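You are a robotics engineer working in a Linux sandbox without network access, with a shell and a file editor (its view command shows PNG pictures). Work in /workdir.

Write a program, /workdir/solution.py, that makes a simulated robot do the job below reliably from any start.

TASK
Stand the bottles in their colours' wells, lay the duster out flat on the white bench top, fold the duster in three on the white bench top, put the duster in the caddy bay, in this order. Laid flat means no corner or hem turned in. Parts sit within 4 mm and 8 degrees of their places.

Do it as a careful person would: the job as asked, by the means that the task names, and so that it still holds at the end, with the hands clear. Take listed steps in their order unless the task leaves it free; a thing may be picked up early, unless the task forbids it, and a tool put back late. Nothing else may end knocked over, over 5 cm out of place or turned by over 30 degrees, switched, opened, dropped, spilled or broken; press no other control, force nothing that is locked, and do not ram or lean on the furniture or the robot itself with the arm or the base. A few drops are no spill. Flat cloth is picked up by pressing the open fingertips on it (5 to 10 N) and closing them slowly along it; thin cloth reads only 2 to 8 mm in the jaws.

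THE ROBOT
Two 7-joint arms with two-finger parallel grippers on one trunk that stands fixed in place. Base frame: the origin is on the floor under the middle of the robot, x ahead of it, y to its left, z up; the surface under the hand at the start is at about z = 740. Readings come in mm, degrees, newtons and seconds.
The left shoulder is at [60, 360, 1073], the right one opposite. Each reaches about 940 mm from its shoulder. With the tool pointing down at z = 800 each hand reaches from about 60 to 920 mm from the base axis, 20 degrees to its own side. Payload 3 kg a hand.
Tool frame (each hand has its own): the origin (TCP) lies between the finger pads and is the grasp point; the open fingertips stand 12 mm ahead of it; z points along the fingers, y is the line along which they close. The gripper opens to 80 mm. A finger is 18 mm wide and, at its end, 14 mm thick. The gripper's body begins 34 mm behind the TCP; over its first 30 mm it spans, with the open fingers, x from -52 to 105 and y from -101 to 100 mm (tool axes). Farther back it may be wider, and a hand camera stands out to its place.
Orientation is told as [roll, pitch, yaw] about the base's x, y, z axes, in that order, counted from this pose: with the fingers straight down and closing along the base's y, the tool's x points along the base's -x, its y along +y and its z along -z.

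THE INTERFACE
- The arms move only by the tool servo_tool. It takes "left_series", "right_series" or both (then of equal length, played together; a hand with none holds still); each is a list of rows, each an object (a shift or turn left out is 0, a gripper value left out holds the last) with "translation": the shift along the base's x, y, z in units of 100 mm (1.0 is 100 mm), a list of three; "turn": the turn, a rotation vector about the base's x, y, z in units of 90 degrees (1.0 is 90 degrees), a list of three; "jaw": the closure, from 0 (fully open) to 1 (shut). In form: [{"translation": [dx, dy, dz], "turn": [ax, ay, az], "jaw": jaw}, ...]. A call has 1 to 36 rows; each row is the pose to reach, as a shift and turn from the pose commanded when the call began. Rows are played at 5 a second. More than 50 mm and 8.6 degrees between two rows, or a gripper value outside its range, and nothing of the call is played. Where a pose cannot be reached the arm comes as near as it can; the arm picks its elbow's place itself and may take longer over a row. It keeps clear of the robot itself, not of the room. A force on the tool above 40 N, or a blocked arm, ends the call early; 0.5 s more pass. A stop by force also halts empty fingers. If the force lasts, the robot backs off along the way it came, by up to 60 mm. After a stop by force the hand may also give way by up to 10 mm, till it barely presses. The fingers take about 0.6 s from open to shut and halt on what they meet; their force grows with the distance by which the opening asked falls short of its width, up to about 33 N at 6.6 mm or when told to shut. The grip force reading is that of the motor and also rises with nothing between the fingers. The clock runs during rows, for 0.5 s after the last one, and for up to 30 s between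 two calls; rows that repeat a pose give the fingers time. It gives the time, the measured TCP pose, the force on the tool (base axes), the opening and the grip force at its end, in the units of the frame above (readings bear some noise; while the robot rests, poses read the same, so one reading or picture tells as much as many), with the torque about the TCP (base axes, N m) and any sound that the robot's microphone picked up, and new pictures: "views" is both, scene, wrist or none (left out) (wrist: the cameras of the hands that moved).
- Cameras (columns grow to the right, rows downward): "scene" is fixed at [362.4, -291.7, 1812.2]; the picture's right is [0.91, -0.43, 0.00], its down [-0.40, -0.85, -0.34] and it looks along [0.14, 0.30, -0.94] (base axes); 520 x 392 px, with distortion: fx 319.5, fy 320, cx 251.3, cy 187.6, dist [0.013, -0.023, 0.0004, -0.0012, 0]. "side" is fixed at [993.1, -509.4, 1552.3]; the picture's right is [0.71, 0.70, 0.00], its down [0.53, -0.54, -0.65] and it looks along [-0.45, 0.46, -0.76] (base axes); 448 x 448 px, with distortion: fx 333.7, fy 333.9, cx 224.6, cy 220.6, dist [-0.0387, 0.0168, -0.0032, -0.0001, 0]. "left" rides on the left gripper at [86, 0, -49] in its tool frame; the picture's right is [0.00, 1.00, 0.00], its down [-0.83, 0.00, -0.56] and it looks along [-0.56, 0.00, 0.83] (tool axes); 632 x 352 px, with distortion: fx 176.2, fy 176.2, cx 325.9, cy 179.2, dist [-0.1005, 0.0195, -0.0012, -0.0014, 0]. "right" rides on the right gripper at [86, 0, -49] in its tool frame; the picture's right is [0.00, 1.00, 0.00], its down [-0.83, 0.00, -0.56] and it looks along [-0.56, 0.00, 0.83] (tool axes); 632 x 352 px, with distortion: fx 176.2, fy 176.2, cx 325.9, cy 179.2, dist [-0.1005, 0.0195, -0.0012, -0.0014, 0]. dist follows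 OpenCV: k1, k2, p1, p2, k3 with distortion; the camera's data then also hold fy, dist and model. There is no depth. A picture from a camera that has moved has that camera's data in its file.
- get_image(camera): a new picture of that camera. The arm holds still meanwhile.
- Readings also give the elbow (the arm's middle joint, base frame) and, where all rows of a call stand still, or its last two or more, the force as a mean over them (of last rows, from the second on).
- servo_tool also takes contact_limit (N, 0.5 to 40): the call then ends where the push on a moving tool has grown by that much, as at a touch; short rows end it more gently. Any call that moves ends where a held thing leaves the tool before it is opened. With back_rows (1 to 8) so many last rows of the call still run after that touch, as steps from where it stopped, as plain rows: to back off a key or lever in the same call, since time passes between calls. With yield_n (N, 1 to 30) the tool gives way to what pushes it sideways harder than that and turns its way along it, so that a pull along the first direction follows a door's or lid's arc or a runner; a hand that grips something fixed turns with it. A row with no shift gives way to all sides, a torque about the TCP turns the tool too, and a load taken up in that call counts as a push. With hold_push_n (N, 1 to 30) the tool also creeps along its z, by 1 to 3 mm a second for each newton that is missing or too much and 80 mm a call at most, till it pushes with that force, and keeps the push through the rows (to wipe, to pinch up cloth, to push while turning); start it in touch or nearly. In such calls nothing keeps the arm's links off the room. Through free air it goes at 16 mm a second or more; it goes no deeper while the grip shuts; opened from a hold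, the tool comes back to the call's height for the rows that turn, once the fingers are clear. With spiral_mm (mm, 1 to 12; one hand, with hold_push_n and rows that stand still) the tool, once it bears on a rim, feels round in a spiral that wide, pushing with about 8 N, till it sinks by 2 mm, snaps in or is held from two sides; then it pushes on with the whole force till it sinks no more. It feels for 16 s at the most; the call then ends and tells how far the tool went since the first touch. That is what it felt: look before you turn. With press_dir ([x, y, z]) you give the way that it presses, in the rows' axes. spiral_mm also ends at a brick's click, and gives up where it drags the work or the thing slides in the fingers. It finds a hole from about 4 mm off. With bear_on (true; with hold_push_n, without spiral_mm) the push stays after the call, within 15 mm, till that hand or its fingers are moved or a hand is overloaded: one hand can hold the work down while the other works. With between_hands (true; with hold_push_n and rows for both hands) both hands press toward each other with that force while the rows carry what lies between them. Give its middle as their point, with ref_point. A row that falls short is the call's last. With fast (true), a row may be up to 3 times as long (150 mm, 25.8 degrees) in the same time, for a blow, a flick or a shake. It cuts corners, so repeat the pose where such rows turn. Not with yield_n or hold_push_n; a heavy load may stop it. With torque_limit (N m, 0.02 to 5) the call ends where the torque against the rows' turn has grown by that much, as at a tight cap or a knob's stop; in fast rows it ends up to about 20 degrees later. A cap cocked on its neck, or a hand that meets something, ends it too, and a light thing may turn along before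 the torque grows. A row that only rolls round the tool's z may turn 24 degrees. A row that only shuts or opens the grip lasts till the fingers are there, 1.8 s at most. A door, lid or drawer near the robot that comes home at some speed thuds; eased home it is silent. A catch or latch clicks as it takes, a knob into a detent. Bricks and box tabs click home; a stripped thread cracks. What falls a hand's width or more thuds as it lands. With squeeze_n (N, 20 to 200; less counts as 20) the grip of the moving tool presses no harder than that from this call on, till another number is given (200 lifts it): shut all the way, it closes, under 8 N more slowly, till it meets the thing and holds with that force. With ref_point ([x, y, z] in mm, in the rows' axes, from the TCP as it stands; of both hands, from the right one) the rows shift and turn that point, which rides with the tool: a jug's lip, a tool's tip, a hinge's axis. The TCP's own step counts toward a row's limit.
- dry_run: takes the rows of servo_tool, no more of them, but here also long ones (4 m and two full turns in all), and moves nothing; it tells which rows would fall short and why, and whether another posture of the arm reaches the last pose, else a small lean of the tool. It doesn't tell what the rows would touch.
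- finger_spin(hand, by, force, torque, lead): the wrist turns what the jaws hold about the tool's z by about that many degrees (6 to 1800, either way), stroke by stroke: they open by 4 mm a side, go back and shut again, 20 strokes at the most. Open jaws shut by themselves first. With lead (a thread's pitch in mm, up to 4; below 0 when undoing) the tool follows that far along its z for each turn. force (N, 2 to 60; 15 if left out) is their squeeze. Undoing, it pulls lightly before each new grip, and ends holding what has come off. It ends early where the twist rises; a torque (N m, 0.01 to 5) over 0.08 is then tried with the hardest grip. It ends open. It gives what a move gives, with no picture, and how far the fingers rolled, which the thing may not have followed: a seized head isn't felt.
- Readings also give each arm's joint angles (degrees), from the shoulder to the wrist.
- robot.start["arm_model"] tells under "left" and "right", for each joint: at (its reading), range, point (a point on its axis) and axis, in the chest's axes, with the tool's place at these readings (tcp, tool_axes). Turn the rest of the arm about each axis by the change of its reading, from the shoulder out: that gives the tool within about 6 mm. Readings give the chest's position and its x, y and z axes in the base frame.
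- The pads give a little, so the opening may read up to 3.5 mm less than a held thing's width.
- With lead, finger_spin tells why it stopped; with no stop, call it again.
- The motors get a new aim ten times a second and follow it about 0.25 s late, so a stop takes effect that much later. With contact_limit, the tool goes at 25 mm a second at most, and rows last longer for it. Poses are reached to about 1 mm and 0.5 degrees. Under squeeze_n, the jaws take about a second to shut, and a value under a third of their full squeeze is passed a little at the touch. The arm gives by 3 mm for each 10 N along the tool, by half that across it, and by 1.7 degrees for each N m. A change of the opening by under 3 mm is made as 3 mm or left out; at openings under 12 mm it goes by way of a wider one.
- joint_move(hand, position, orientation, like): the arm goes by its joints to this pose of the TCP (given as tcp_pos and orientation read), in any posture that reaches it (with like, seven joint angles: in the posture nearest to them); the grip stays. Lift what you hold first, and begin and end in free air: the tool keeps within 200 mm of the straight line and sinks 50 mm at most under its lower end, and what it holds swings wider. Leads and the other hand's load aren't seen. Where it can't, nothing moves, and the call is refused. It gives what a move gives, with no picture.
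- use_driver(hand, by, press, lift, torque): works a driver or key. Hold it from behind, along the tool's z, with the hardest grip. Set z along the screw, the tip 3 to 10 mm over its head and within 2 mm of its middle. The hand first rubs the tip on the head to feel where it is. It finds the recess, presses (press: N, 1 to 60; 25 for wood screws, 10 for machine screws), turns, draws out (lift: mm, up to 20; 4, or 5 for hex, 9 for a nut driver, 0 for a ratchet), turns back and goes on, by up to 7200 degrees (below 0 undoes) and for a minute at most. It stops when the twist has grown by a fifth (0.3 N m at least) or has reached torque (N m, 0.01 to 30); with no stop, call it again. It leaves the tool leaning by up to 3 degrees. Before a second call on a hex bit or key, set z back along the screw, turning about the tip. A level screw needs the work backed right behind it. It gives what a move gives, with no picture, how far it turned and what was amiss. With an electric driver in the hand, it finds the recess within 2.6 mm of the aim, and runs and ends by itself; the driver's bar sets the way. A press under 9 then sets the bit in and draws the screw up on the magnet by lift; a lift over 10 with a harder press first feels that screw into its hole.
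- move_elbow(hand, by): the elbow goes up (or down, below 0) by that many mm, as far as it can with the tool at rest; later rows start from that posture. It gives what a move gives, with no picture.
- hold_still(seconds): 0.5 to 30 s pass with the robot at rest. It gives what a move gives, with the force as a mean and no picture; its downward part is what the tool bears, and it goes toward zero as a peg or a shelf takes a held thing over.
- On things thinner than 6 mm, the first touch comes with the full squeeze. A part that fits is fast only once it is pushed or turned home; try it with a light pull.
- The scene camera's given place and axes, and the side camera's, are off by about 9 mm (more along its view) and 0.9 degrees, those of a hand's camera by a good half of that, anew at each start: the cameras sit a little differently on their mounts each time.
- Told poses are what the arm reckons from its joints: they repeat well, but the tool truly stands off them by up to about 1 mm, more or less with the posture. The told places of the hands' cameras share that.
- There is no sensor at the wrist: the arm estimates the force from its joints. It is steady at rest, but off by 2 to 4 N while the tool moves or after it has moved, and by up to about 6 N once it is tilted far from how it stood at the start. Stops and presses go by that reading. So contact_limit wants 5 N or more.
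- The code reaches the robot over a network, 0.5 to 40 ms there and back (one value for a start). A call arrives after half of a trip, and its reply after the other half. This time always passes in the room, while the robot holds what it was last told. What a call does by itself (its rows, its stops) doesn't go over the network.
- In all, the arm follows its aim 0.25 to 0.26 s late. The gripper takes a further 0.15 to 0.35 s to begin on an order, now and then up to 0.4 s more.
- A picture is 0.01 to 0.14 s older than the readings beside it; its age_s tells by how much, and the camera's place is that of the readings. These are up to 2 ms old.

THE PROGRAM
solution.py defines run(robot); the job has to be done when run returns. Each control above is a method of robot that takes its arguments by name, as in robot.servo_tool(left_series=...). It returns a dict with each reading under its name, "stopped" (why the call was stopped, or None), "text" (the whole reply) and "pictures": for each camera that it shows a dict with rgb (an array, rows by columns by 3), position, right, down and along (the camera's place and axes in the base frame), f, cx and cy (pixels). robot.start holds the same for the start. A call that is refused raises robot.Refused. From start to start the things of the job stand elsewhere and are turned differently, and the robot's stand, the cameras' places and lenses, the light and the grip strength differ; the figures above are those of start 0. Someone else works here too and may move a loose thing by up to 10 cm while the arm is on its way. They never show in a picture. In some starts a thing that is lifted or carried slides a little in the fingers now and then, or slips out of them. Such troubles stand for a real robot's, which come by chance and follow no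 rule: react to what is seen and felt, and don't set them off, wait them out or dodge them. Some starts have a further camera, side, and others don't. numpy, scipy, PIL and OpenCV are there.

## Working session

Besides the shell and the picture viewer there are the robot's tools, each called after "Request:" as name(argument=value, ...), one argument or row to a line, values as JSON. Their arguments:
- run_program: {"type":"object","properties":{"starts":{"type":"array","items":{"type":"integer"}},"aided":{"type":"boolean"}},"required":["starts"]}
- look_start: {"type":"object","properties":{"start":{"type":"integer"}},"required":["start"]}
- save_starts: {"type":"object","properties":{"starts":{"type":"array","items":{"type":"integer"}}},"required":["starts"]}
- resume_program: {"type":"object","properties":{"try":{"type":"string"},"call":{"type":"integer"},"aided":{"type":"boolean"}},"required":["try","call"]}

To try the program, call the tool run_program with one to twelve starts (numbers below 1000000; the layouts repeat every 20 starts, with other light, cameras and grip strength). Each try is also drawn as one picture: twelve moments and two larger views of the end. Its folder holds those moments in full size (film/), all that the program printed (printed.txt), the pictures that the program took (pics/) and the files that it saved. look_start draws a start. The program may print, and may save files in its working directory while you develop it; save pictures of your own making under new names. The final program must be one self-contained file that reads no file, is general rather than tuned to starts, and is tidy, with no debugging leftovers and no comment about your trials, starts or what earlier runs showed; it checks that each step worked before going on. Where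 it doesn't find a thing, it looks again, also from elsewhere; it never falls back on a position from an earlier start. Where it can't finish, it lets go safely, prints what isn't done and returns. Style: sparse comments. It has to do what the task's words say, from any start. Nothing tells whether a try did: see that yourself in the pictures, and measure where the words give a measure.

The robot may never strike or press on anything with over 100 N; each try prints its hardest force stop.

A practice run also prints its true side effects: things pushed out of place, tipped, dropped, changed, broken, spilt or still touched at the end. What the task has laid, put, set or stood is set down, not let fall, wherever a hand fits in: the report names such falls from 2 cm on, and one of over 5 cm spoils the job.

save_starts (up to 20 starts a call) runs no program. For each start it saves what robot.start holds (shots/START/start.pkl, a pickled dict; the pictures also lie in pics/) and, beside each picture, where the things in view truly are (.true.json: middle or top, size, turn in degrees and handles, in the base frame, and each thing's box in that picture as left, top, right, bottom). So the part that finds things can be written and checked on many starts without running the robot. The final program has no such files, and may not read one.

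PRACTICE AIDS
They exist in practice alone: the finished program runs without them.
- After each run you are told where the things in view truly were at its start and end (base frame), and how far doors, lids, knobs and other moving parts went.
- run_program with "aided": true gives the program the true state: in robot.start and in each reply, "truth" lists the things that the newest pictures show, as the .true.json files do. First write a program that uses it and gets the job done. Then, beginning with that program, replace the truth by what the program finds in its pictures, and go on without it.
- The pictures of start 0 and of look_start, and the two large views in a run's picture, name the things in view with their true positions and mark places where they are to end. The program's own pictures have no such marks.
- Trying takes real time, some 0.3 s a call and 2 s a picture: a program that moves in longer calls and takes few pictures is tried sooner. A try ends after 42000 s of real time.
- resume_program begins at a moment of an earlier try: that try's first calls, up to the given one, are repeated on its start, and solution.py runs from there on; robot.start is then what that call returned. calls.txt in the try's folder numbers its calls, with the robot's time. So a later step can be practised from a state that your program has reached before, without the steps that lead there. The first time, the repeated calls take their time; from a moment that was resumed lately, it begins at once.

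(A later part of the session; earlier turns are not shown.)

```bash
cd /workdir && cat src/b_vision.py
```

```text
CIRCLE = toward(np.arange(0, 360, 10)).T


def ramp(value, low, high):
    return np.clip((value - low) / (high - low), 0, 1)


def blur(image, sigma):
    return cv2.GaussianBlur(np.asarray(image, np.float32), (0, 0), sigma)


def known_mean(layers, least=1):
    """Mean over the layers that aren't NaN; NaN where there are too few."""
    count = np.isfinite(layers).sum(0)
    return np.where(count >= least, np.nansum(layers, 0) / np.maximum(count, 1), np.nan)


class Grid:
    """Square cells over a part of the bench; rows run along x and columns along y."""

    def __init__(self, low, high, cell):
        self.low, self.cell = np.array(low, float), cell
        self.xy = np.stack(np.meshgrid(*(np.arange(a, b, cell) for a, b in zip(low, high)), indexing='ij'), -1)

    def read(self, layer, xy):
        index = np.clip(np.round((xy - self.low) / self.cell).astype(int), 0, np.array(layer.shape) - 1)
        return layer[index[..., 0], index[..., 1]]

    def around(self, layer, offsets):
        """At each cell, the mean of the layer at these offsets from it."""
        cells = np.round(np.asarray(offsets) / self.cell).astype(int)
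        reach = np.abs(cells).max()
        kernel = np.zeros((2 * reach + 1,) * 2, np.float32)
        np.add.at(kernel, tuple((cells + reach).T), 1 / len(cells))
        seen = cv2.filter2D(np.isfinite(layer).astype(np.float32), -1, kernel)
        total = cv2.filter2D(np.nan_to_num(layer).astype(np.float32), -1, kernel)
        return np.where(seen > 0.6, total / np.maximum(seen, 0.6), np.nan)

    def peaks(self, score, count):
        score = np.nan_to_num(score, nan=-9)
        tops = np.argwhere((score == ndimage.maximum_filter(score, int(50 / self.cell))) & (score > 0))
        return sorted(((score[i, j], self.xy[i, j]) for i, j in tops), key=lambda top: -top[0])[:count]


WORKSPACE = Grid((140, -780), (1100, 720), 4.0)


class View:
    """A hand camera's picture, balanced on the white bench, with layers that are NaN behind the fingers."""

    def __init__(self, picture, hand_pose, opening, mount):
        self.picture, self.hand_pose = picture, hand_pose
        self.remount(mount)
        rgb = picture['rgb'].astype(np.float32)
        grey = cv2.blur(rgb, (5, 5))[:230:4, ::4].reshape(-1, 3)
        grey = grey[np.argsort(grey.min(1))][int(0.8 * len(grey)):int(0.97 * len(grey))]
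        self.hue, self.saturation, self.value = cv2.split(
            cv2.cvtColor(blur(rgb / np.median(grey, 0), 0.6), cv2.COLOR_RGB2HSV))
        self.hidden = np.zeros(rgb.shape[:2], np.float32)
        self.hidden[300:] = np.nan
        for side in (-1, 1):
            finger = [(x, side * (opening / 2 + y), z) for x in (-11, 11)
                      for y, z in ((-1, 14), (15, 14), (-1, -13), (12, -34), (38, -34))]
            cv2.fillConvexPoly(self.hidden, cv2.convexHull(self.project(self.on_tool(finger)).astype(np.int32)), np.nan)

    def remount(self, mount):
        """Corrects the told camera pose by a shift and a turn in its own axes."""
        told = np.array([self.picture[axis] for axis in ('right', 'down', 'along')], float)
        self.position = self.picture['position'] + mount[:3] @ told
        self.axes = Rotation.from_rotvec(mount[3:], degrees=True).as_matrix().T @ told

    def on_tool(self, points):
        return self.hand_pose[:3] + np.asarray(points) @ tool_axes(self.hand_pose).T

    def project(self, points):
        p = self.picture
        local = (np.asarray(points, float) - self.position) @ self.axes.T
        x, y = (np.clip(local[..., k] / np.maximum(local[..., 2], 1), -3, 3) for k in (0, 1))
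        k1, k2, p1, p2, k3 = p['dist']
        r = x * x + y * y
        scale = 1 + r * (k1 + r * (k2 + r * k3))
        return np.stack([p['f'] * (x * scale + 2 * p1 * x * y + p2 * (r + 2 * x * x)) + p['cx'],
                         p['fy'] * (y * scale + p1 * (r + 2 * y * y) + 2 * p2 * x * y) + p['cy']], -1)

    def sample(self, layer, points):
        uv = self.project(points).astype(np.float32)
        return cv2.remap(layer, uv[..., 0], uv[..., 1], cv2.INTER_LINEAR, borderValue=np.nan)

    def near_hue(self, name):
        return ramp(np.abs((self.hue - HUES[name] + 180) % 360 - 180), 24, 16) + self.hidden

    def colour(self, name):
        return self.near_hue(name) * ramp(self.saturation / SATURATIONS[name], 0.12, 0.88) * ramp(self.value, 0.1, 0.2)

    def chroma(self, name):
        return self.near_hue(name) * self.saturation * self.value

    def white(self):
        return ramp(self.value * (1 - self.saturation), 0.35, 0.6) + self.hidden


def find_pads(views):
    """Pixels of the two open finger pads: the blobs that are dark in all of a camera's pictures."""
    corner = np.array([170, 200])
    patch = np.max([view.value for view in views], 0)[corner[1]:320, corner[0]:480]
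    low, high = np.percentile(patch, (3, 50))
    for level in (0.25, 0.2, 0.15, 0.1):
        dark = ndimage.binary_opening(patch < low + level * (high - low), np.ones((5, 5)))
        _, _, stats, middles = cv2.connectedComponentsWithStats(dark.astype(np.uint8))
        pair = 1 + np.argsort(-stats[1:, 4])[:2]
        if len(pair) == 2 and 500 < stats[pair[1], 4] and stats[pair[0], 4] < 1.15 * stats[pair[1], 4]:
            return middles[pair[np.argsort(middles[pair, 0])]] + corner
    return None


def mount_error(view, pads, mount):
    view.remount(mount)
    return np.r_[(view.project(view.on_tool(PADS)) - pads).ravel() / 0.4, mount / (4, 4, 7, 0.35, 0.35, 0.35)]


def rim_points(centre, radius=WELL_RADIUS):
    return at_height(centre + CIRCLE * radius, CADDY_TOP)


def rim_edges(view, colour, centre, span):
    """Where the colour falls off outward round a well: which rim points show it, their pixels and normals."""
    radii = WELL_RADIUS + np.arange(-span, span, 0.25)
    points = np.stack([rim_points(centre, radius) for radius in radii], 1)
    fall = -ndimage.gaussian_filter1d(view.sample(view.chroma(colour), points), 2, axis=1, order=1)
    steepest = np.nan_to_num(fall).argmax(1)
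    good = (fall.max(1) > 0.004) & (steepest > 1) & (steepest < len(radii) - 2)
    ring = view.project(rim_points(centre))
    normal = across((np.roll(ring, 1, 0) - np.roll(ring, -1, 0)).T).T
    normal /= np.linalg.norm(normal, axis=1, keepdims=True) + 1e-9
    return good, view.project(points[np.arange(len(points)), steepest]), normal


def rim_error(view, centre, edges):
    good, pixels, normal = edges
    return ((view.project(rim_points(centre)) - pixels) * normal).sum(1)[good]


def fit_well(views, colour, centre):
    def error(xy):
        return np.concatenate([rim_error(view, xy, found) for view, found in zip(views, edges)])

    for span in (7, 4, 3):
        edges = [rim_edges(view, colour, centre, span) for view in views]
        if len(error(centre)) < 14:
            return None
        centre = least_squares(error, centre, loss='cauchy', f_scale=0.5).x
    return centre if (np.abs(error(centre)) < 0.8).sum() >= 14 else None


def fit_mount(views, pads, mount, wells):
    """Refines a camera's mount and the wells together, from views of them at several turns of the wrist."""
    def error(x):
        errors = [3 * mount_error(view, pads, x[:6]) / np.sqrt(len(views)) for view in views]
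        return np.concatenate(errors + [rim_error(view, x[6 + 2 * k:8 + 2 * k], found) for view, k, found in edges])

    state, edges = np.concatenate([mount, *wells.values()]), []
    for span in (8, 4, 3):
        error(state)
        edges = [(view, k, rim_edges(view, colour, state[6 + 2 * k:8 + 2 * k], span))
                 for view in views for k, colour in enumerate(wells)]
        state = least_squares(error, state, loss='soft_l1', f_scale=0.7).x
    return state[:6], dict(zip(wells, state[6:].reshape(-1, 2)))


def paint(view, solids, box):
    """Draws convex solids (points, shade), the last one in front, into a box of the view's pixels."""
    low, high = box
    canvas = np.zeros(4 * (high - low)[::-1], np.uint8)
    for points, shade in solids:
        fine = (view.project(points) - low + 0.5) * 4 - 0.5
        cv2.fillConvexPoly(canvas, cv2.convexHull(np.round(fine * 8).astype(np.int32)), 255 * shade, cv2.LINE_8, 3)
    return cv2.resize(canvas, None, fx=0.25, fy=0.25, interpolation=cv2.INTER_AREA) / np.float32(255)


def match(views, layers, shape, leeway, blurs=(3, 2, 1)):
    """Fits shape(view, change) to a layer of each view; gives the change and how well each view agrees."""
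    def patches(margin):
        for view, layer in zip(views, layers):
            pixels = view.project(np.concatenate([points for points, _ in shape(view, change)]))
            low = np.maximum(pixels.min(0) - margin, 0).astype(int)
            high = np.minimum(pixels.max(0) + margin, layer.shape[::-1]).astype(int)
            if (high - low).min() > margin + 4:
                yield view, (low, high), layer[low[1]:high[1], low[0]:high[0]]

    def error(x):
        misfit = [blur(np.nan_to_num(blur(paint(view, shape(view, x), box), 0.8) - seen), sigma).ravel()
                  for view, box, seen in parts]
        return np.concatenate(misfit + [x[free] / leeway[free]])

    leeway = np.array(leeway, float)
    free, change = leeway > 0, np.zeros(len(leeway))
    for sigma in blurs:
        parts = list(patches(8 + 3 * sigma))
        for _ in range(4):
            slopes = np.array([error(change + d) - error(change - d) for d in np.eye(len(free))[free] * sigma / 2])
            step = np.linalg.lstsq(slopes.T, error(change), rcond=None)[0]
            change[free] -= sigma * np.clip(step, -4, 4)
            if np.abs(step).max() < 0.15:
                break
    agreement = []
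    for view, box, seen in patches(8):
        drawn = paint(view, shape(view, change), box)
        inside, fringe = seen[drawn > 0.9], seen[(drawn < 0.05) & (blur(drawn, 2.5) > 0.03)]
        if np.isfinite(inside).sum() > max(0.4 * len(inside), 20) and np.isfinite(fringe).any():
            agreement.append(np.nanmean(inside) - np.nanmean(fringe))
    return change, agreement


class Bottle:
    """A bottle's colour, the middle of its cap and its axis from foot to cap."""

    def __init__(self, colour, cap, axis=(0, 0, 1), quality=0.0):
        self.colour, self.cap, self.axis, self.quality = colour, np.array(cap, float), unit(axis), quality

    def at(self, height):
        return self.cap + (height - CAP_HEIGHT) * self.axis

    def lean(self):
        return np.degrees(np.arccos(self.axis[2]))

    def upright(self):
        return self.lean() < 25

    def distance(self, xy):
        return np.min([np.linalg.norm(xy - self.at(h)[:2], axis=-1) for h in range(10, 150, 22)], 0) - BOTTLE_RADIUS

    def sideways(self):
        first = unit(np.cross(self.axis, (1, 0, 0) if self.axis[2] > 0.7 else (0, 0, 1)))
        return np.array([first, np.cross(first, self.axis)])

    def changed(self, change):
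        return Bottle(self.colour, self.cap + change[:3], self.axis + change[3:] @ self.sideways() / CAP_HEIGHT)

    def solids(self, view):
        ring = CIRCLE @ self.sideways()
        eye = (view.position - self.at(0)) @ self.axis
        return [(np.vstack([self.at(low) + r0 * ring, self.at(high) + r1 * ring]), coloured)
                for low, r0, high, r1, coloured in sorted(BOTTLE, key=lambda s: -abs((s[0] + s[2]) / 2 - eye))]

    def fitted(self, views, leeway, blurs=(3, 2, 1)):
        """The bottle as the views show it; leeway is for the cap's x, y, z and the foot's swing, in mm."""
        change, agreement = match(views, [view.colour(self.colour) for view in views],
                                  lambda view, x: self.changed(x).solids(view), leeway, blurs)
        bottle = self.changed(change)
        bottle.quality = sum(sorted(agreement)[-3:]) / min(len(views), 3)
        return bottle


def standing_guesses(views, colour, grid):
    scores = []
    for view in views:
        near = view.position[:2] - grid.xy
        near /= np.linalg.norm(near, axis=-1, keepdims=True) + 1e-9
        side = near[..., ::-1] * (-1, 1)

        def probe(layer, *spots):
            return np.mean([view.sample(layer, at_height(grid.xy + a * near + b * side, BENCH + z))
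                            for a, b, z in spots], 0)

        own = view.colour(colour)
        shoulder = probe(own, (20, 0, 107), (6, 18, 108), (6, -18, 108))
        cap, beside = probe(view.white(), (0, 0, 143)), probe(own, (0, 34, 104), (0, -34, 104))
        scores.append(shoulder * (0.3 + 0.7 * cap) * (1 - 0.7 * beside))
    return [Bottle(colour, at_height(xy, BENCH + CAP_HEIGHT))
            for _, xy in grid.peaks(known_mean(scores, min(2, len(views))) - 0.2, 3)]


def lying_guesses(views, colour, grid):
    found = []
    for z in (BENCH + 26, BENCH + 52, CADDY_TOP + 24):
        layer = known_mean([view.sample(view.colour(colour), at_height(grid.xy, z)) for view in views], 2)
        for azimuth in range(0, 360, 15):
            frame = np.array([toward(azimuth), toward(azimuth + 90)])
            bands = [(s - CAP_HEIGHT, t) for s in (10, 24, 38, 102, 106, 110) for t in (-12, 0, 12)]
            blank = [(s - CAP_HEIGHT, t) for s in (-14, 58, 72, 86, 136) for t in (-8, 8)]
            blank += [(s - CAP_HEIGHT, t) for s in (22, 102) for t in (-40, 40)]
            score = grid.around(layer, bands @ frame) - grid.around(layer, blank @ frame)
            found += [(top, Bottle(colour, at_height(xy, z), (*frame[0], 0))) for top, xy in grid.peaks(score, 1)]
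    return [bottle for _, bottle in sorted(found, key=lambda guess: -guess[0])[:4]]


def find_bottle(views, colour, grid=WORKSPACE):
    fits = [guess.fitted(views, STANDING, (2, 1)) for guess in standing_guesses(views, colour, grid)]
    if len(views) > 1 and not any(fit.quality > 0.68 for fit in fits):
        fits += [guess.fitted(views, LYING) for guess in lying_guesses(views, colour, grid)]
    return max((fit for fit in fits if fit.quality > 0.45), key=lambda fit: fit.quality, default=None)


def rim_score(views, colour, grid):
    layers = [view.sample(view.chroma(colour), at_height(grid.xy, CADDY_TOP)) for view in views]
    rings = [sum(weight * grid.around(layer, radius * CIRCLE) for radius, weight in ((14, -0.3), (28, 1), (38, -0.7)))
             for layer in layers]
    return np.nan_to_num(known_mean(rings, min(2, len(views))))


def find_wells(views):
    """The four coloured rims that stand in a row, or None."""
    candidates = [[xy for _, xy in WORKSPACE.peaks(rim_score(views, colour, WORKSPACE), 4)] for colour in HUES]
    for row in itertools.product(*candidates):
        gaps = sorted(np.linalg.norm(a - b) for a, b in itertools.combinations(row, 2))
        if np.abs(gaps - WELL_PITCH * np.array([1, 1, 1, 2, 2, 3])).max() < 12:
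            return dict(zip(HUES, row))
    return None


class Caddy:
    """The caddy's middle, its axes (along the wells, toward the bay) and each well's place in them."""

    def __init__(self, wells, views):
        row = np.array(list(wells.values()))
        along = np.linalg.svd(row - row.mean(0))[2][0]
        along *= np.sign(along[0])

        def darkness(side):
            points = at_height([row + side * (CADDY_HALF[1] - WELL_ROW - 6)], CADDY_TOP - 15)
            return -np.nanmean([view.sample(view.value + view.hidden, points) for view in views])

        self.axes = np.array([along, max((across(along), -across(along)), key=darkness)])
        self.middle = row.mean(0) - WELL_ROW * self.axes[1]
        self.wells = {colour: self.local(xy) for colour, xy in wells.items()}

    def local(self, xy):
        return (np.asarray(xy)[..., :2] - self.middle) @ self.axes.T

    def place(self, local):
        return self.middle + np.asarray(local) @ self.axes

    def well(self, colour):
        return self.place(self.wells[colour])

    def distance(self, xy):
        return np.linalg.norm(np.maximum(np.abs(self.local(xy)) - CADDY_HALF, 0), axis=-1)

    def follow(self, views):
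        """Finds the caddy anew by the rims of its wells; tells whether it did."""
        grid = Grid(self.middle - 330, self.middle + 330, 3.0)
        scores = {colour: rim_score(views, colour, grid) for colour in HUES}

        def best_place(turn):
            axes = self.axes @ (toward(turn), toward(turn + 90))
            total = sum(grid.read(scores[colour], grid.xy + self.wells[colour] @ axes) for colour in HUES)
            return total.max(), grid.xy.reshape(-1, 2)[total.argmax()], axes

        _, middle, axes = max((best_place(turn) for turn in range(-30, 31, 2)), key=lambda place: place[0])
        rims = [(local, fit_well(views, colour, middle + local @ axes)) for colour, local in self.wells.items()]
        rims = [rim for rim in rims if rim[1] is not None]
        if len(rims) < 2:
            return False
        local, seen = np.array(rims).swapaxes(0, 1)
        along = unit(np.polyfit(local[:, 0], seen, 1)[0])
        self.axes = np.array([along, across(along) * np.sign(across(along) @ axes[1])])
        self.middle = (seen - local @ self.axes).mean(0)
        return True


def find_edge(views):
    """The x of the bench's front edge."""
    grid = WORKSPACE
    bright = known_mean([view.sample(view.white() * np.minimum(view.value, 1), at_height(grid.xy, BENCH))
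                         for view in views])
    rise = np.median(np.nan_to_num(bright[4:] - bright[:-4])[:, np.abs(grid.xy[0, :, 1]) < 450], axis=1)
    return grid.xy[ndimage.gaussian_filter1d(rise, 1).argmax() + 2, 0, 0] if rise.max() > 0.1 else None


def find_leaflet(views, edge, caddy):
    """Corners of the footprint of the leaning leaflet, on whose plane all views show the same print, or None."""
    width, depth, slope = 420.0, 193.0, 0.53
    rise, side = np.meshgrid(np.arange(15, 200, 6.0), np.arange(-600, 600, 6.0), indexing='ij')
    layers = [blur(view.value, 1) - blur(view.value, 5) + view.hidden for view in views]

    def shared_print(x, turn):
        xy = (x, 0) + side[..., None] * toward(turn + 90) + rise[..., None] * slope * toward(turn)
        seen = np.array([view.sample(layer, np.dstack([xy, BENCH + rise])) for view, layer in zip(views, layers)])
        seen = np.clip(np.nan_to_num(seen), -0.1, 0.1) * (caddy.distance(xy) > 25)
        window = ndimage.uniform_filter1d((seen.sum(0) ** 2 - 1.3 * (seen ** 2).sum(0)).sum(0), int(width / 6) - 10)
        window = ndimage.gaussian_filter1d(window, 6)
        return window.max(), x, turn, side[0, window.argmax()]

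    _, x, turn, _ = max(shared_print(x, turn) for x in edge + np.arange(280, 700, 12) for turn in range(-24, 25, 6))
    score, x, turn, offset = max(shared_print(x + dx, turn + dt) for dx in range(-12, 13, 4) for dt in range(-4, 5, 2))
    if score < 0.25:
        return None
    corners = [(0, -width / 2), (depth, -width / 2), (depth, width / 2), (0, width / 2)] + np.array([0, offset])
    return (x, 0) + corners @ np.array([toward(turn), toward(turn + 90)])
```

View /workdir/start0/pics/000_scene.png

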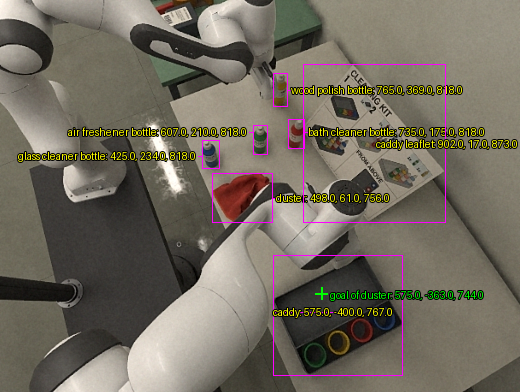

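```bash
cd /workdir && ls runs | tail -30; for s in 43 44 47 48 49 50 51 53 55 56 58 59; do echo "== $s"; cat runs/033_start$s/printed.txt | cut -c1-2600; done
```

```text
026_start42
027_start42
028_start42
029_start42
030_start41
030_start43
030_start44
030_start45
030_start46
030_start47
030_start48
030_start49
030_start52
030_start54
030_start57
030_start58
031_start57
032_start57
033_start43
033_start44
033_start47
033_start48
033_start49
033_start50
033_start51
033_start53
033_start55
033_start56
033_start58
033_start59
== 43
seated 4 calls 95; L96 200x185 o=0.43/0.41 c3 k216 b1 z47; DRAG L109 250x206 o=0.58/0.56 c3 k207 b0 z45; FLIP L125 273x226 o=0.89/0.88 c4 k262 b0 z29; SAME L139 272x245 o=0.99/0.98 c4 k0 b0 z15; SMOOTH L154 274x249 o=1.01/1.0 c4 k0 b0 z11; FOLD L166 282x167 o=0.66/0.65 c4 k267 b0 z20; flap 74.0 FOLD L178 291x88 o=0.37/0.36 c4 k537 b0 z31; flap 58.0 STOW L182 292x88 o=0.37/0.36 c4 k539 b0 z31; BAY [-3. 10.] [-7.  9.] 268x88 a7 0.34; BAY [-1.  1.] [-5.  0.] 270x89 a3 0.34; real 947
== 44
seated 4 calls 107; L108 216x208 o=0.50/0.49 c3 k142 b1 z47; FLIP L125 251x237 o=0.79/0.78 c4 k410 b0 z21; SAME !! Retry  in carry:1200 call 134
L141 247x234 o=0.76/0.73 c4 k390 b0 z26; SAME L159 257x253 o=0.89/0.87 c4 k240 b1 z26; FLIP !! Retry  in take:1177 call 161
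L166 258x252 o=0.88/0.87 c4 k237 b1 z26; FLIP L180 269x250 o=1.00/0.98 c4 k0 b0 z16; SAME L195 267x248 o=0.99/0.97 c4 k0 b0 z15; SMOOTH L208 266x253 o=0.97/0.96 c4 k0 b0 z14; SAME L224 266x248 o=0.98/0.98 c4 k0 b0 z14; SMOOTH L237 269x247 o=0.97/0.97 c4 k0 b0 z11; SAME L252 266x247 o=0.97/0.96 c4 k61 b0 z19; SMOOTH L266 272x248 o=0.98/0.97 c4 k0 b0 z12; FLIP L281 269x249 o=0.99/0.98 c4 k0 b0 z21; SMOOTH L294 269x250 o=0.99/0.98 c4 k0 b1 z22; SAME !! Retry  in carry:1200 call 302
L310 274x214 o=0.81/0.81 c4 k136 b1 z28; FLIP L325 273x220 o=0.88/0.87 c4 k252 b0 z22; SAME L339 269x244 o=0.97/0.97 c4 k11 b1 z14; SMOOTH L353 272x249 o=0.98/0.97 c4 k0 b1 z13; SAME L367 270x247 o=0.97/0.98 c4 k9 b1 z11; SMOOTH L380 267x249 o=0.99/0.98 c4 k5 b1 z10; FLIP !! Retry  in carry:1200 call 388
L394 263x256 o=0.97/0.95 c4 k36 b2 z15; SMOOTH L408 271x249 o=0.99/0.99 c4 k0 b1 z11; SMOOTH L421 271x247 o=0.98/0.98 c4 k0 b1 z10; SMOOTH L436 275x247 o=0.97/0.97 c4 k0 b0 z8; FOLD L448 276x166 o=0.63/0.63 c4 k257 b0 z46; flap 63.0 FOLD L459 287x82 o=0.33/0.32 c4 k282 b1 z35; flap 70.0 STOW L463 288x81 o=0.33/0.32 c4 k269 b1 z35; BAY [ -8. -25.] [ -8. -24.] 269x92 a169 0.33; BAY [ 1. -0.] [-1. -1.] 267x90 a0 0.33; real 2509
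== 47
seated 4 calls 117; L118 222x202 o=0.49/0.49 c4 k159 b2 z46; DRAG L137 264x240 o=0.75/0.74 c3 k138 b0 z33; FLIP L152 275x226 o=0.89/0.89 c4 k154 b0 z32; SAME L167 273x246 o=0.99/0.98 c4 k0 b0 z18; SMOOTH L184 273x250 o=1.01/0.99 c4 k0 b0 z19; FOLD L196 279x162 o=0.66/0.66 c4 k262 b0 z21; flap 76.0 FOLD L209 293x83 o=0.32/0.3 c4 k272 b1 z39; flap 67.0 STOW L213 291x83 o=0.32/0.3 c4 k273 b1 z39; BAY [ -1. -12.] [ -6. -15.] 266x95 a176 0.35; BAY [ 0. -6.] [ -6. -11.] 266x95 a175 0.36; BAY [ 0. -5.] [ -6. -11.] 266x95 a174 0.36; BAY [-0. -3.] [-7. -8.] 267x96 a175 0.36; real 1031
== 48
seated 4 calls 117; L118 198x189 o=0.44/0.43 c3 k269 b0 z48; DRAG L131 251x212 o=0.65/0.63 c4 k228 b0 z45; FLIP !! Retry  in carry:1200 call 139
L147 262x221 o=0.74/0.72 c4 k227 b0 z50; FLIP L163 249x245 o=0.89/0.88 c4 k230 b0 z22; SAME L178 268x248 o=0.99/0.98 c4 k0 b0 z18; SMOOTH L191 270x250 o=1.01/1.0 c4 k0 b0 z16; FOLD L203 256x176 o=0.66/0.66 c4 k239 b0 z21; flap 83.0 FOLD L214 268x88 o=0.33/0.32 c4 k246 b1 z29; flap 78.0 STOW L218 268x88 o=0.33/0.32 c4 k245 b2 z29; BAY [-26. -13.] [-26. -19.] 255x106 a172 0.35; BAY [-7. -4.] [-7. -9.] 253x105 a177 0.37; BAY [-0.  0.] [-1. -5.] 253x105 a180 0.37; real 1132
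== 49
seated 4 calls 70; L71 217x189 o=0.47/0.45 c3 k244 b0 z50; DRAG L84 267x237 o=0.72/0.71 c3 k129 b0 z35; FLIP L99 270x227 o=0.88/0.89 c4 k258 b0 z29; SAME L113 271x245 o=0.98/0.98 c4 k0 b1 z16; SMOOTH L126 272x248 o=1.00/1.0 c4 k0 b0 z13; FOLD !! Retry  in carry:1200 call 132
L137 270x248 o=0.98/0.99 c4 k0 b0 z13; FOLD L149 277x162 o=0.65/0.65 c4 k264 b0 z29; flap 76.0 FOLD L160 289x85 o=0.34/0.33 c4 k439 b2 z31; flap 65.0 STOW L164 290x86 o=0.34/0.33 c4 k377 b2 z31; BAY [ -5. -15.] [-10. -19.] 275x91 a171 0.33; BAY [ -4. -14.] [-10. -18.] 275x89 a171 0.34; BAY [-1. -2.] [-5. -7.] 274x87 a178 0.34; real 915
== 50
#16 t=42.7 r3 [ 567.5 -281.4  895.9][-1. 14. -9.] F[-0.  1. -0.] w=0.0 q3=4 SLIP
!! Retry  in shift:899 call 16
#104 t=214.9 r5 [ 408.5 -454.6  942.7][-0.  0.  0.] F[ 1. -1.  0.] w=1.4 q3=22 SLIP
!! Retry  in shift:899 call 104
seated 4 calls 112; L113 218x196 o=0.48/0.46 c3 k283 b1 z47; DRAG L129 267x242 o=0.76/0.75 c3 k183 b0 z35; FLIP L144 279x223 o=0.89/0.87 c4 k263 b0 z25; SAME L158 274x246 o=0.99/0.98 c4 k0 b0 z18; SMOOTH L173 272x250 o=1.01/1.0 c4 k0 b0 z12; FOLD L184 276x161 o=0.66/0.66 c4 k260 b0 z19; flap 76.0 FOLD L195 292x83 o=0.33/0.32 c4 k314 b2 z30; flap 66.0 STOW L199 292x83 o=0.33/0.32 c4 k316 b1 z30; BAY [-3.  5.] [-3.  3.] 267x88 a4 0.33; BAY [-1.  3.] [-1. -0.] 267x88 a1 0.33; real 1015
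== 51
seated 4 calls 97; L98 219x201 o=0.50/0.48 c3 k214 b1 z47; DRAG L115 268x243 o=0.73/0.72 c3 k118 b0 z36; FLIP L129 280x223 o=0.90/0.87 c4 k195 b0 z27; SAME L143 279x242 o=0.94/0.9 c4 k43 b0 z26; SMOOTH L157 272x250 o=0.96/0.95 c4 k0 b0 z27; SMOOTH L174 277x250 o=1.01/1.0 c4 k0 b0 z12; FOLD !! Retry  in fold:1342 call 175
L176 277x250 o=1.01/1.0 c4 k0 b0 z12; FOLD !! Retry  in fold:1342 call 177
L178 277x250 o=1.01/1.0 c4 k0 b0 z12; FOLD !! Retry  in fold:1342 call 179
L180 277x250 o=1.01/1.0 c4 k0 b0 z12; FOLD !! Retry  in fold:1342 call 181
L182 277x251 o=1.01/1.0 c4 k0 b0 z12; !! Retry  in repeat:1117 call 182
L183 276x250 o=1.01/1.0 c4 k0 b0 z12; SMOOTH L197 275x251 o=1.02/1.0 c4 k0 b0 z12; FOLD !! Retry  in fold:1342 call 198
L199 275x251 o=1.01/1.0 c4 k0 b0 z12; FOLD !! Retry  in fold:1342 call 200
L201 275x251 o=1.02/1.0 c4 k0 b0 z12; FOLD !! Retry  in fold:1342 call 202
L203 274x251 o=1.01/1.0 c4 k0 b0 z12; FOLD !! Retry  in fold:1342 call 204
L205 274x251 o=1.02/1.0 c4 k0 b0 z12; !! Retry  in repeat:1117 call 205
L206 274x251 o=1.01/1.0 c4 k0 b0 z12; SMOOTH L218 275x251 o=1.02/1.0 c4 k0 b0 z11; FOLD L231 278x164 o=0.67/0.65 c4 k256 b0 z24; flap 77.0 FOLD #238 t=526.1 l17 [380.2 230.9 807.4][-84.   0.  26.] F[-2. -1.  1.] w=3.0 q3=-7 r17 [399.9   0.6 808.5][ 94.  -0. -26.] F[ 1. -1.  2.] w=0.8 q3=17 SLIP
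!! Retry  in carry:1200 call 238
L243 282x95 o=0.39/0.39 c4 k450 b0 z26; !! Retry  in repeat:1117 call 243
L244 281x95 o=0.39/0.39 c4 k517 b0 z26; SAME L259 277x97 o=0.38/0.38 c4 k387 b0 z25; SAME L274 278x97 o=0.38/0.38 c4 k440 b0 z26; SAME L290 278x98 o=0.38/0.38 c4 k341 b0 z25; FLIP L305 282x110 o=0.38/0.37 c4 k155 b1 z35; FLIP L321 272x154 o=0.47/0.45 c4 k343 b0 z34; DRAG L334 272x159 o=0.48/0.47 c4 k332 b0 z34; SAME L349 265x196 o=0.45/0.43 c4 k225 b2 z41; FLIP !! Retry  in carry:1200 call 356
L361 264x195 o=0.46/0.46 c4 k223 b1 z37; FLIP L376 283x191 o=0.73/0.7 c4 k452 b1 z27; SAME !! Retry  in press:1187 call 382
L385 283x190 o=0.73/0.7 c4 k487 b1 z27; SAME L403 286x208 o=0.84/0.8 c4 k235 b0 z27; FLIP L418 273x249 o=1.00/0.98 c4 k0 b0 z20; SMOOTH L432 272x246 o=0.98/0.97 c4 k0 b0 z19; FOLD L443 280x159 o=0.64/0.64 c4 k263 b0 z21; flap 78.0 FOLD L454 292x82 o=0.33/0.32 c4 k271 b1 z30; flap 71.0 STOW L458 292x82 o=0.33/0.32 c4 k186 b1 z30; BAY [-7. -2.] [-8. -4.] 254x81 a179 0.3; BAY [-0. -1.] [-1. -2.] 253x82 a179 0.3; real 2622
== 53
seated 4 calls 107; L108 218x181 o=0.47/0.44 c3 k203 b0 z49; DRAG L119 249x202 o=0.58/0.56 c3 k222 b0 z46; FLIP L135 248x234 o=0.81/0.79 c4 k141 b1 z26; SAME L149 269x250 o=0.99/0.97 c4 k0 b0 z34; SMOOTH L163 270x248 o=0.99/0.98 c4 k0 b0 z25; FOLD L174 258x163 o=0.61/0.6 c4 k235 b0 z30; flap 64.0 !! Retry  in fold:1352 call 174
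L175 258x163 o=0.60/0.6 c4 k236 b0 z30; !! Retry  in repeat:1117 call 175
L176 257x162 o=0.60/0.6 c4 k231 b0 z30; SAME L190 254x240 o=0.89/0.88 c4 k240 b1 z15; FLIP L204 252x244 o=0.90/0.87 c4 k213 b0 z25; SAME L219 267x249 o=0.99/0.98 c4 k0 b0 z17; SMOOTH L233 269x249 o=1.00/0.98 c4 k0 b1 z14; SMOOTH L247 273x249 o=0.99/0.98 c4 k0 b0 z14; SAME !! Retry  in carry:1200 call 256
L267 272x198 o=0.76/0.74 c5 k179 b0 z28; SAME L282 282x230 o=0.93/0.91 c4 k86 b0 z26; FLIP L297 271x249 o=1.00/0.99 c4 k0 b0 z14; SMOOTH L311 272x250 o=1.01/0.99 c4 k0 b0 z13; SAME L325 272x248 o=1.00/0.99 c4 k41 b0 z15; SMOOTH L342 273x251 o=1.00/0.99 c4 k0 b0 z14; SAME L356 273x246 o=0.99/0.99 c4 k0 b0 z14; SMOOTH L371 271x250 o=0.98/0.97 c4 k0 b0 z14; SAME L388 269x248 o=0.98/0.97 c4 k0 b0 z15; SMOOTH L403 272x250 o=1.00/0.99 c4 k0 b0 z13; FOLD L414 259x180 o=0.67/0.66 c4 k242 b0 z21; flap 81.0 FOLD L425 269x86 o=0.33/0.31 c4 k256 b0 z36; flap 72.0 STOW L429 269x85 o=0.33/0.31 c4 k172 b0 z36; BAY [ -5. -12.] [-16.  -8.] 278x109 a177 0.34; BAY [-2. -2.] [-6. -7.] 251x101 a174 0.35; BAY [-2. -1.] [-5. -6.] 253x103 a176 0.35; real 2447
== 55
#51 t=99.7 l2 [593.6  86.4 891.9][ 1. -8. -7.] F[-1.  0. -2.] w=0.0 q3=14 SLIP
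!! Retry  in shift:899 call 51
#65 t=135.1 r13 [ 412.2 -122.4  885.7][-0. -0.  0.] F[0. 1. 0.] w=0.0 q3=17 SLIP
!! Retry  in shift:899 call 65
seated 4 calls 136; L137 212x191 o=0.48/0.46 c3 k234 b0 z51; FLIP L154 273x227 o=0.90/0.89 c4 k257 b0 z20; SAME L168 273x248 o=1.00/0.98 c4 k0 b0 z19; SMOOTH L182 273x250 o=1.01/0.99 c4 k0 b0 z15; FOLD L194 279x163 o=0.67/0.66 c4 k254 b0 z22; flap 73.0 FOLD L206 287x87 o=0.36/0.34 c4 k490 b0 z25; flap 64.0 STOW L210 288x87 o=0.36/0.34 c4 k470 b0 z25; BAY [-4. -2.] [-6. -2.] 272x95 a4 0.34; BAY [-4. -2.] [-5. -3.] 272x94 a4 0.34; BAY [-2. -2.] [-4. -2.] 273x93 a3 0.34; real 1002
== 56
seated 4 calls 96; L97 206x202 o=0.47/0.45 c3 k224 b1 z48; DRAG L110 266x215 o=0.65/0.63 c3 k240 b0 z39; FLIP L124 278x223 o=0.89/0.87 c4 k261 b0 z26; SAME L139 275x248 o=1.00/1.0 c4 k0 b0 z16; SMOOTH L152 273x250 o=1.01/1.0 c4 k0 b0 z16; FOLD L164 277x162 o=0.66/0.66 c4 k260 b0 z17; flap 79.0 FOLD L176 289x85 o=0.33/0.32 c4 k268 b0 z30; flap 66.0 STOW L180 289x85 o=0.33/0.32 c4 k261 b0 z30; BAY [-13.  11.] [-11.   5.] 260x90 a2 0.32; BAY [1. 3.] [ 0. -3.] 259x91 a0 0.32; BAY [ 1. -1.] [-0. -4.] 258x93 a1 0.33; real 981
== 58
#74 t=148.2 r16 [ 347.2 -208.   885.5][-0. -0. -0.] F[ 0. -0. -1.] w=0.2 q3=29 SLIP
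!! Retry  in shift:899 call 74
#89 t=186.8 r10 [ 342.1 -222.2  943. ][-0.  0.  0.] F[-0. -1. -1.] w=0.0 q3=19 SLIP
!! Retry  in shift:899 call 89
seated 4 calls 134; L135 221x209 o=0.53/0.52 c4 k259 b0 z47; DRAG L150 267x236 o=0.77/0.76 c4 k137 b0 z38; FLIP !! Retry  in carry:1200 call 159
L166 241x160 o=0.37/0.35 c5 k247 b1 z51; SAME L183 301x183 o=0.58/0.56 c4 k140 b0 z37; DRAG L194 256x218 o=0.60/0.59 c4 k170 b0 z31; SAME L209 267x240 o=0.84/0.83 c4 k90 b0 z31; FLIP L226 268x246 o=0.98/0.99 c4 k0 b0 z18; SMOOTH L240 271x251 o=1.01/1.0 c4 k0 b0 z15; FOLD L251 266x175 o=0.64/0.64 c5 k245 b0 z29; flap 42.0 !! Retry  in fold:1352 call 251
L252 266x175 o=0.64/0.64 c4 k245 b0 z29; !! Retry  in repeat:1117 call 252
L253 266x176 o=0.64/0.64 c4 k242 b0 z29; SAME L267 261x253 o=0.92/0.9 c4 k170 b0 z28; FLIP L281 250x243 o=0.89/0.89 c4 k223 b0 z20; SAME L295 265x250 o=0.98/0.98 c4 k0 b0 z15; SMOOTH L308 271x250 o=0.98/0.98 c4 k0 b0 z12; FOLD L320 256x179 o=0.66/0.66 c4 k243 b0 z26; flap 74.0 FOLD L331 269x95 o=0.36/0.33 c4 k195 b1 z33; flap 84.0 STOW L335 269x95 o=0.36/0.33 c4 k184 b1 z33; BAY [-27.  -2.] [-37.   8.] 370x122 a3 0.32; !! Retry  in centre:1387 call 348
L352 361x123 o=0.55/0.33 c5 k400 b0 z60; !! Retry  in repeat:1117 call 352
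L354 360x123 o=0.55/0.33 c5 k375 b0 z60; DRAG FETCH L371 246x97 o=0.33/0.31 c4 k190 b0 z44; FLIP !! Retry  in take:1177 call 374
L380 247x97 o=0.34/0.31 c4 k216 b0 z44; SAME L399 265x101 o=0.35/0.34 c4 k452 b0 z28; DRAG L412 265x103 o=0.36/0.36 c4 k532 b0 z26; SAME L427 277x95 o=0.36/0.35 c6 k284 b2 z30; FLIP L442 316x137 o=0.44/0.44 c4 k455 b2 z23; DRAG L455 316x139 o=0.44/0.44 c4 k457 b2 z23; SAME L469 248x213 o=0.72/0.71 c4 k229 b1 z30; SAME L483 265x249 o=0.96/0.95 c4 k0 b1 z15; SMOOTH L497 263x253 o=0.97/0.96 c4 k0 b2 z11; SAME L511 267x247 o=0.97/0.97 c4 k0 b1 z12; SMOOTH L527 267x248 o=0.94/0.93 c4 k0 b1 z11; FLIP L541 268x244 o=0.95/0.94 c4 k66 b0 z29; SMOOTH L556 260x254 o=0.92/0.91 c4 k31 b0 z24; DRAG L570 265x247 o=0.93/0.93 c4 k0 b0 z18; SMOOTH L585 268x250 o=0.99/0.99 c4 k0 b1 z9; SAME L599 255x252 o=0.91/0.89 c4 k244 b1 z26; FLIP L613 250x247 o=0.89/0.88 c4 k224 b0 z20; SAME #620 t=1451.8 l2 [331.2  81.5 764.8][-86.   0.   0.] F[-0. -1.  1.] w=4.3 q3=30 r2 [ 348.  -117.1  765.4][98. -0.  0.] F[-1. -0. -0.] w=0.5 q3=21 SLIP
!! Retry  in carry:1200 call 620
L625 252x234 o=0.86/0.86 c4 k208 b0 z20; SAME L641 251x241 o=0.88/0.86 c4 k235 b1 z26; SAME L658 247x242 o=0.87/0.87 c4 k264 b2 z30; SAME L674 249x242 o=0.87/0.89 c4 k235 b0 z24; FLIP L690 247x247 o=0.88/0.86 c4 k229 b0 z27; FLIP L707 271x248 o=0.97/0.95 c4 k29 b0 z24; SMOOTH L721 273x242 o=0.91/0.9 c4 k0 b0 z16; SAME L737 270x243 o=0.95/0.94 c4 k0 b1 z26; SMOOTH L753 270x242 o=0.93/0.92 c4 k0 b0 z24; SMOOTH L769 269x244 o=0.95/0.95 c4 k0 b0 z23; DRAG L782 267x245 o=0.95/0.94 c4 k0 b0 z23; SAME !! Retry  in take:1177 call 784
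!! Failed the duster could not be laid flat in lay_flat:1334 call 786
failed the duster could not be laid flat
real 4234
== 59
seated 4 calls 70; L71 221x182 o=0.47/0.45 c3 k248 b0 z50; DRAG L85 265x240 o=0.75/0.75 c3 k124 b0 z40; FLIP L100 275x223 o=0.88/0.86 c4 k264 b0 z28; SAME L115 272x245 o=0.98/0.98 c4 k0 b1 z17; SMOOTH L128 272x250 o=0.99/1.0 c4 k0 b0 z13; FOLD #136 t=318.1 l16 [457.9  82.1 809.3][-90.   0. -16.] F[-2.  1.  1.] w=0.0 q3=126 r16 [ 464.3 -150.1  809.8][97.  0. 16.] F[-1.  0. -1.] w=2.5 q3=48 SLIP
!! Retry  in carry:1200 call 136
L141 270x242 o=0.88/0.88 c4 k0 b0 z27; FOLD !! Retry  in fold:1342 call 141
L143 269x242 o=0.88/0.88 c4 k0 b1 z27; FOLD !! Retry  in fold:1342 call 143
L145 270x242 o=0.88/0.88 c4 k0 b0 z27; FOLD !! Retry  in fold:1342 call 145
L147 270x243 o=0.88/0.88 c4 k0 b0 z27; !! Retry  in repeat:1117 call 147
L149 269x243 o=0.88/0.88 c4 k0 b0 z27; SAME L164 270x244 o=0.98/0.97 c4 k0 b0 z14; SMOOTH L180 270x249 o=1.00/1.0 c4 k0 b0 z10; SAME !! Retry  in press:1187 call 183
L187 270x249 o=1.00/1.0 c4 k0 b0 z10; SAME L201 270x242 o=0.97/0.99 c4 k0 b0 z13; SMOOTH L216 270x248 o=0.98/0.99 c4 k0 b0 z13; SAME L230 271x244 o=0.98/0.97 c4 k0 b1 z11; SMOOTH L245 267x251 o=0.98/0.99 c4 k0 b0 z10; FLIP L260 252x250 o=0.89/0.88 c4 k199 b0 z18; SAME L274 264x249 o=0.98/0.98 c4 k0 b0 z15; SMOOTH L289 272x249 o=1.00/1.0 c4 k0 b0 z13; SAME L305 270x245 o=0.97/0.97 c4 k0 b0 z15; SMOOTH L318 269x248 o=0.99/0.99 c4 k0 b0 z12; DRAG L328 269x247 o=0.95/0.95 c4 k0 b0 z15; SAME !! Retry  in carry:1200 call 338
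L348 258x251 o=0.94/0.94 c4 k0 b1 z17; SAME L366 268x246 o=0.98/0.97 c4 k0 b0 z15; SMOOTH L380 268x250 o=0.98/0.98 c4 k0 b0 z13; DRAG L393 267x248 o=0.96/0.96 c4 k0 b0 z13; FLIP L408 267x250 o=0.99/0.98 c4 k0 b0 z23; SMOOTH L423 270x248 o=1.00/0.99 c4 k0 b0 z21; FOLD !! Retry  in take:1177 call 425
L429 270x248 o=0.99/0.99 c4 k0 b0 z21; FOLD !! Retry  in take:1177 call 431
L435 270x248 o=1.00/0.99 c4 k0 b0 z21; FOLD !! Retry  in take:1177 call 437
L442 270x248 o=1.00/0.99 c4 k0 b0 z21; FOLD L454 261x160 o=0.60/0.61 c4 k137 b0 z30; flap 8.0 !! Retry  in fold:1352 call 454
L455 261x160 o=0.60/0.61 c4 k136 b0 z30; !! Retry  in repeat:1117 call 455
L456 261x160 o=0.60/0.61 c4 k153 b0 z30; SAME L471 266x248 o=0.99/0.98 c4 k0 b0 z11; SMOOTH L487 268x248 o=0.99/1.0 c4 k0 b0 z11; SAME L501 265x250 o=0.98/0.98 c4 k0 b0 z12; SMOOTH L516 268x249 o=0.98/0.98 c4 k0 b0 z12; FOLD L527 262x161 o=0.61/0.6 c4 k242 b1 z41; flap 12.0 !! Retry  in fold:1352 call 527
L528 262x161 o=0.60/0.6 c4 k242 b1 z41; !! Retry  in repeat:1117 call 528
L529 262x161 o=0.60/0.6 c4 k243 b1 z41; SAME L543 265x252 o=0.97/0.97 c4 k68 b0 z16; SMOOTH L560 271x247 o=0.92/0.92 c4 k50 b0 z15; FLIP !! Retry  in carry:1200 call 570
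L580 268x245 o=0.94/0.94 c4 k31 b0 z19; SMOOTH L596 260x256 o=0.93/0.94 c4 k0 b0 z12; SMOOTH L610 272x246 o=0.98/0.98 c4 k0 b0 z8; DRAG FETCH L621 151x125 o=0.22/0.2 c4 k227 b1 z59; FETCH L633 158x110 o=0.20/0.18 c5 k184 b0 z52; DRAG L644 161x112 o=0.20/0.19 c4 k253 b0 z51; FETCH L654 149x131 o=0.23/0.21 c4 k230 b0 z53; DRAG L667 146x130 o=0.23/0.22 c4 k225 b1 z45; FETCH L679 147x138 o=0.22/0.21 c4 k222 b2 z50; DRAG L690 141x138 o=0.22/0.21 c4 k215 b3 z44; FETCH L700 143x138 o=0.23/0.22 c3 k268 b1 z50; DRAG !! Retry  in carry:1200 call 707
L711 142x139 o=0.22/0.22 c3 k275 b1 z51; DRAG L724 141x139 o=0.23/0.22 c3 k246 b1 z49; FETCH L734 137x136 o=0.22/0.21 c3 k271 b1 z51; DRAG L747 141x139 o=0.23/0.22 c3 k293 b1 z50; FETCH L757 141x139 o=0.22/0.21 c3 k301 b0 z54; DRAG L770 142x140 o=0.22/0.21 c3 k295 b1 z53; FETCH L781 138x121 o=0.20/0.19 c4 k239 b1 z54; DRAG L796 145x125 o=0.22/0.2 c3 k250 b1 z52; FETCH L806 142x111 o=0.20/0.19 c4 k311 b2 z57; DRAG L819 139x116 o=0.20/0.2 c4 k278 b1 z57; FETCH L829 139x113 o=0.19/0.19 c4 k326 b1 z66; DRAG L842 141x113 o=0.20/0.19 c5 k326 b2 z61; FETCH L854 139x101 o=0.18/0.17 c3 k321 b1 z52; DRAG !! Retry  in carry:1200 call 861
L865 141x102 o=0.19/0.18 c4 k322 b2 z54; DRAG L879 137x105 o=0.19/0.18 c4 k322 b1 z54; FETCH L891 141x93 o=0.17/0.17 c4 k267 b1 z52; DRAG !! Failed the duster could not be laid flat in lay_flat:1334 call 900
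failed the duster could not be laid flat
real 5100
```

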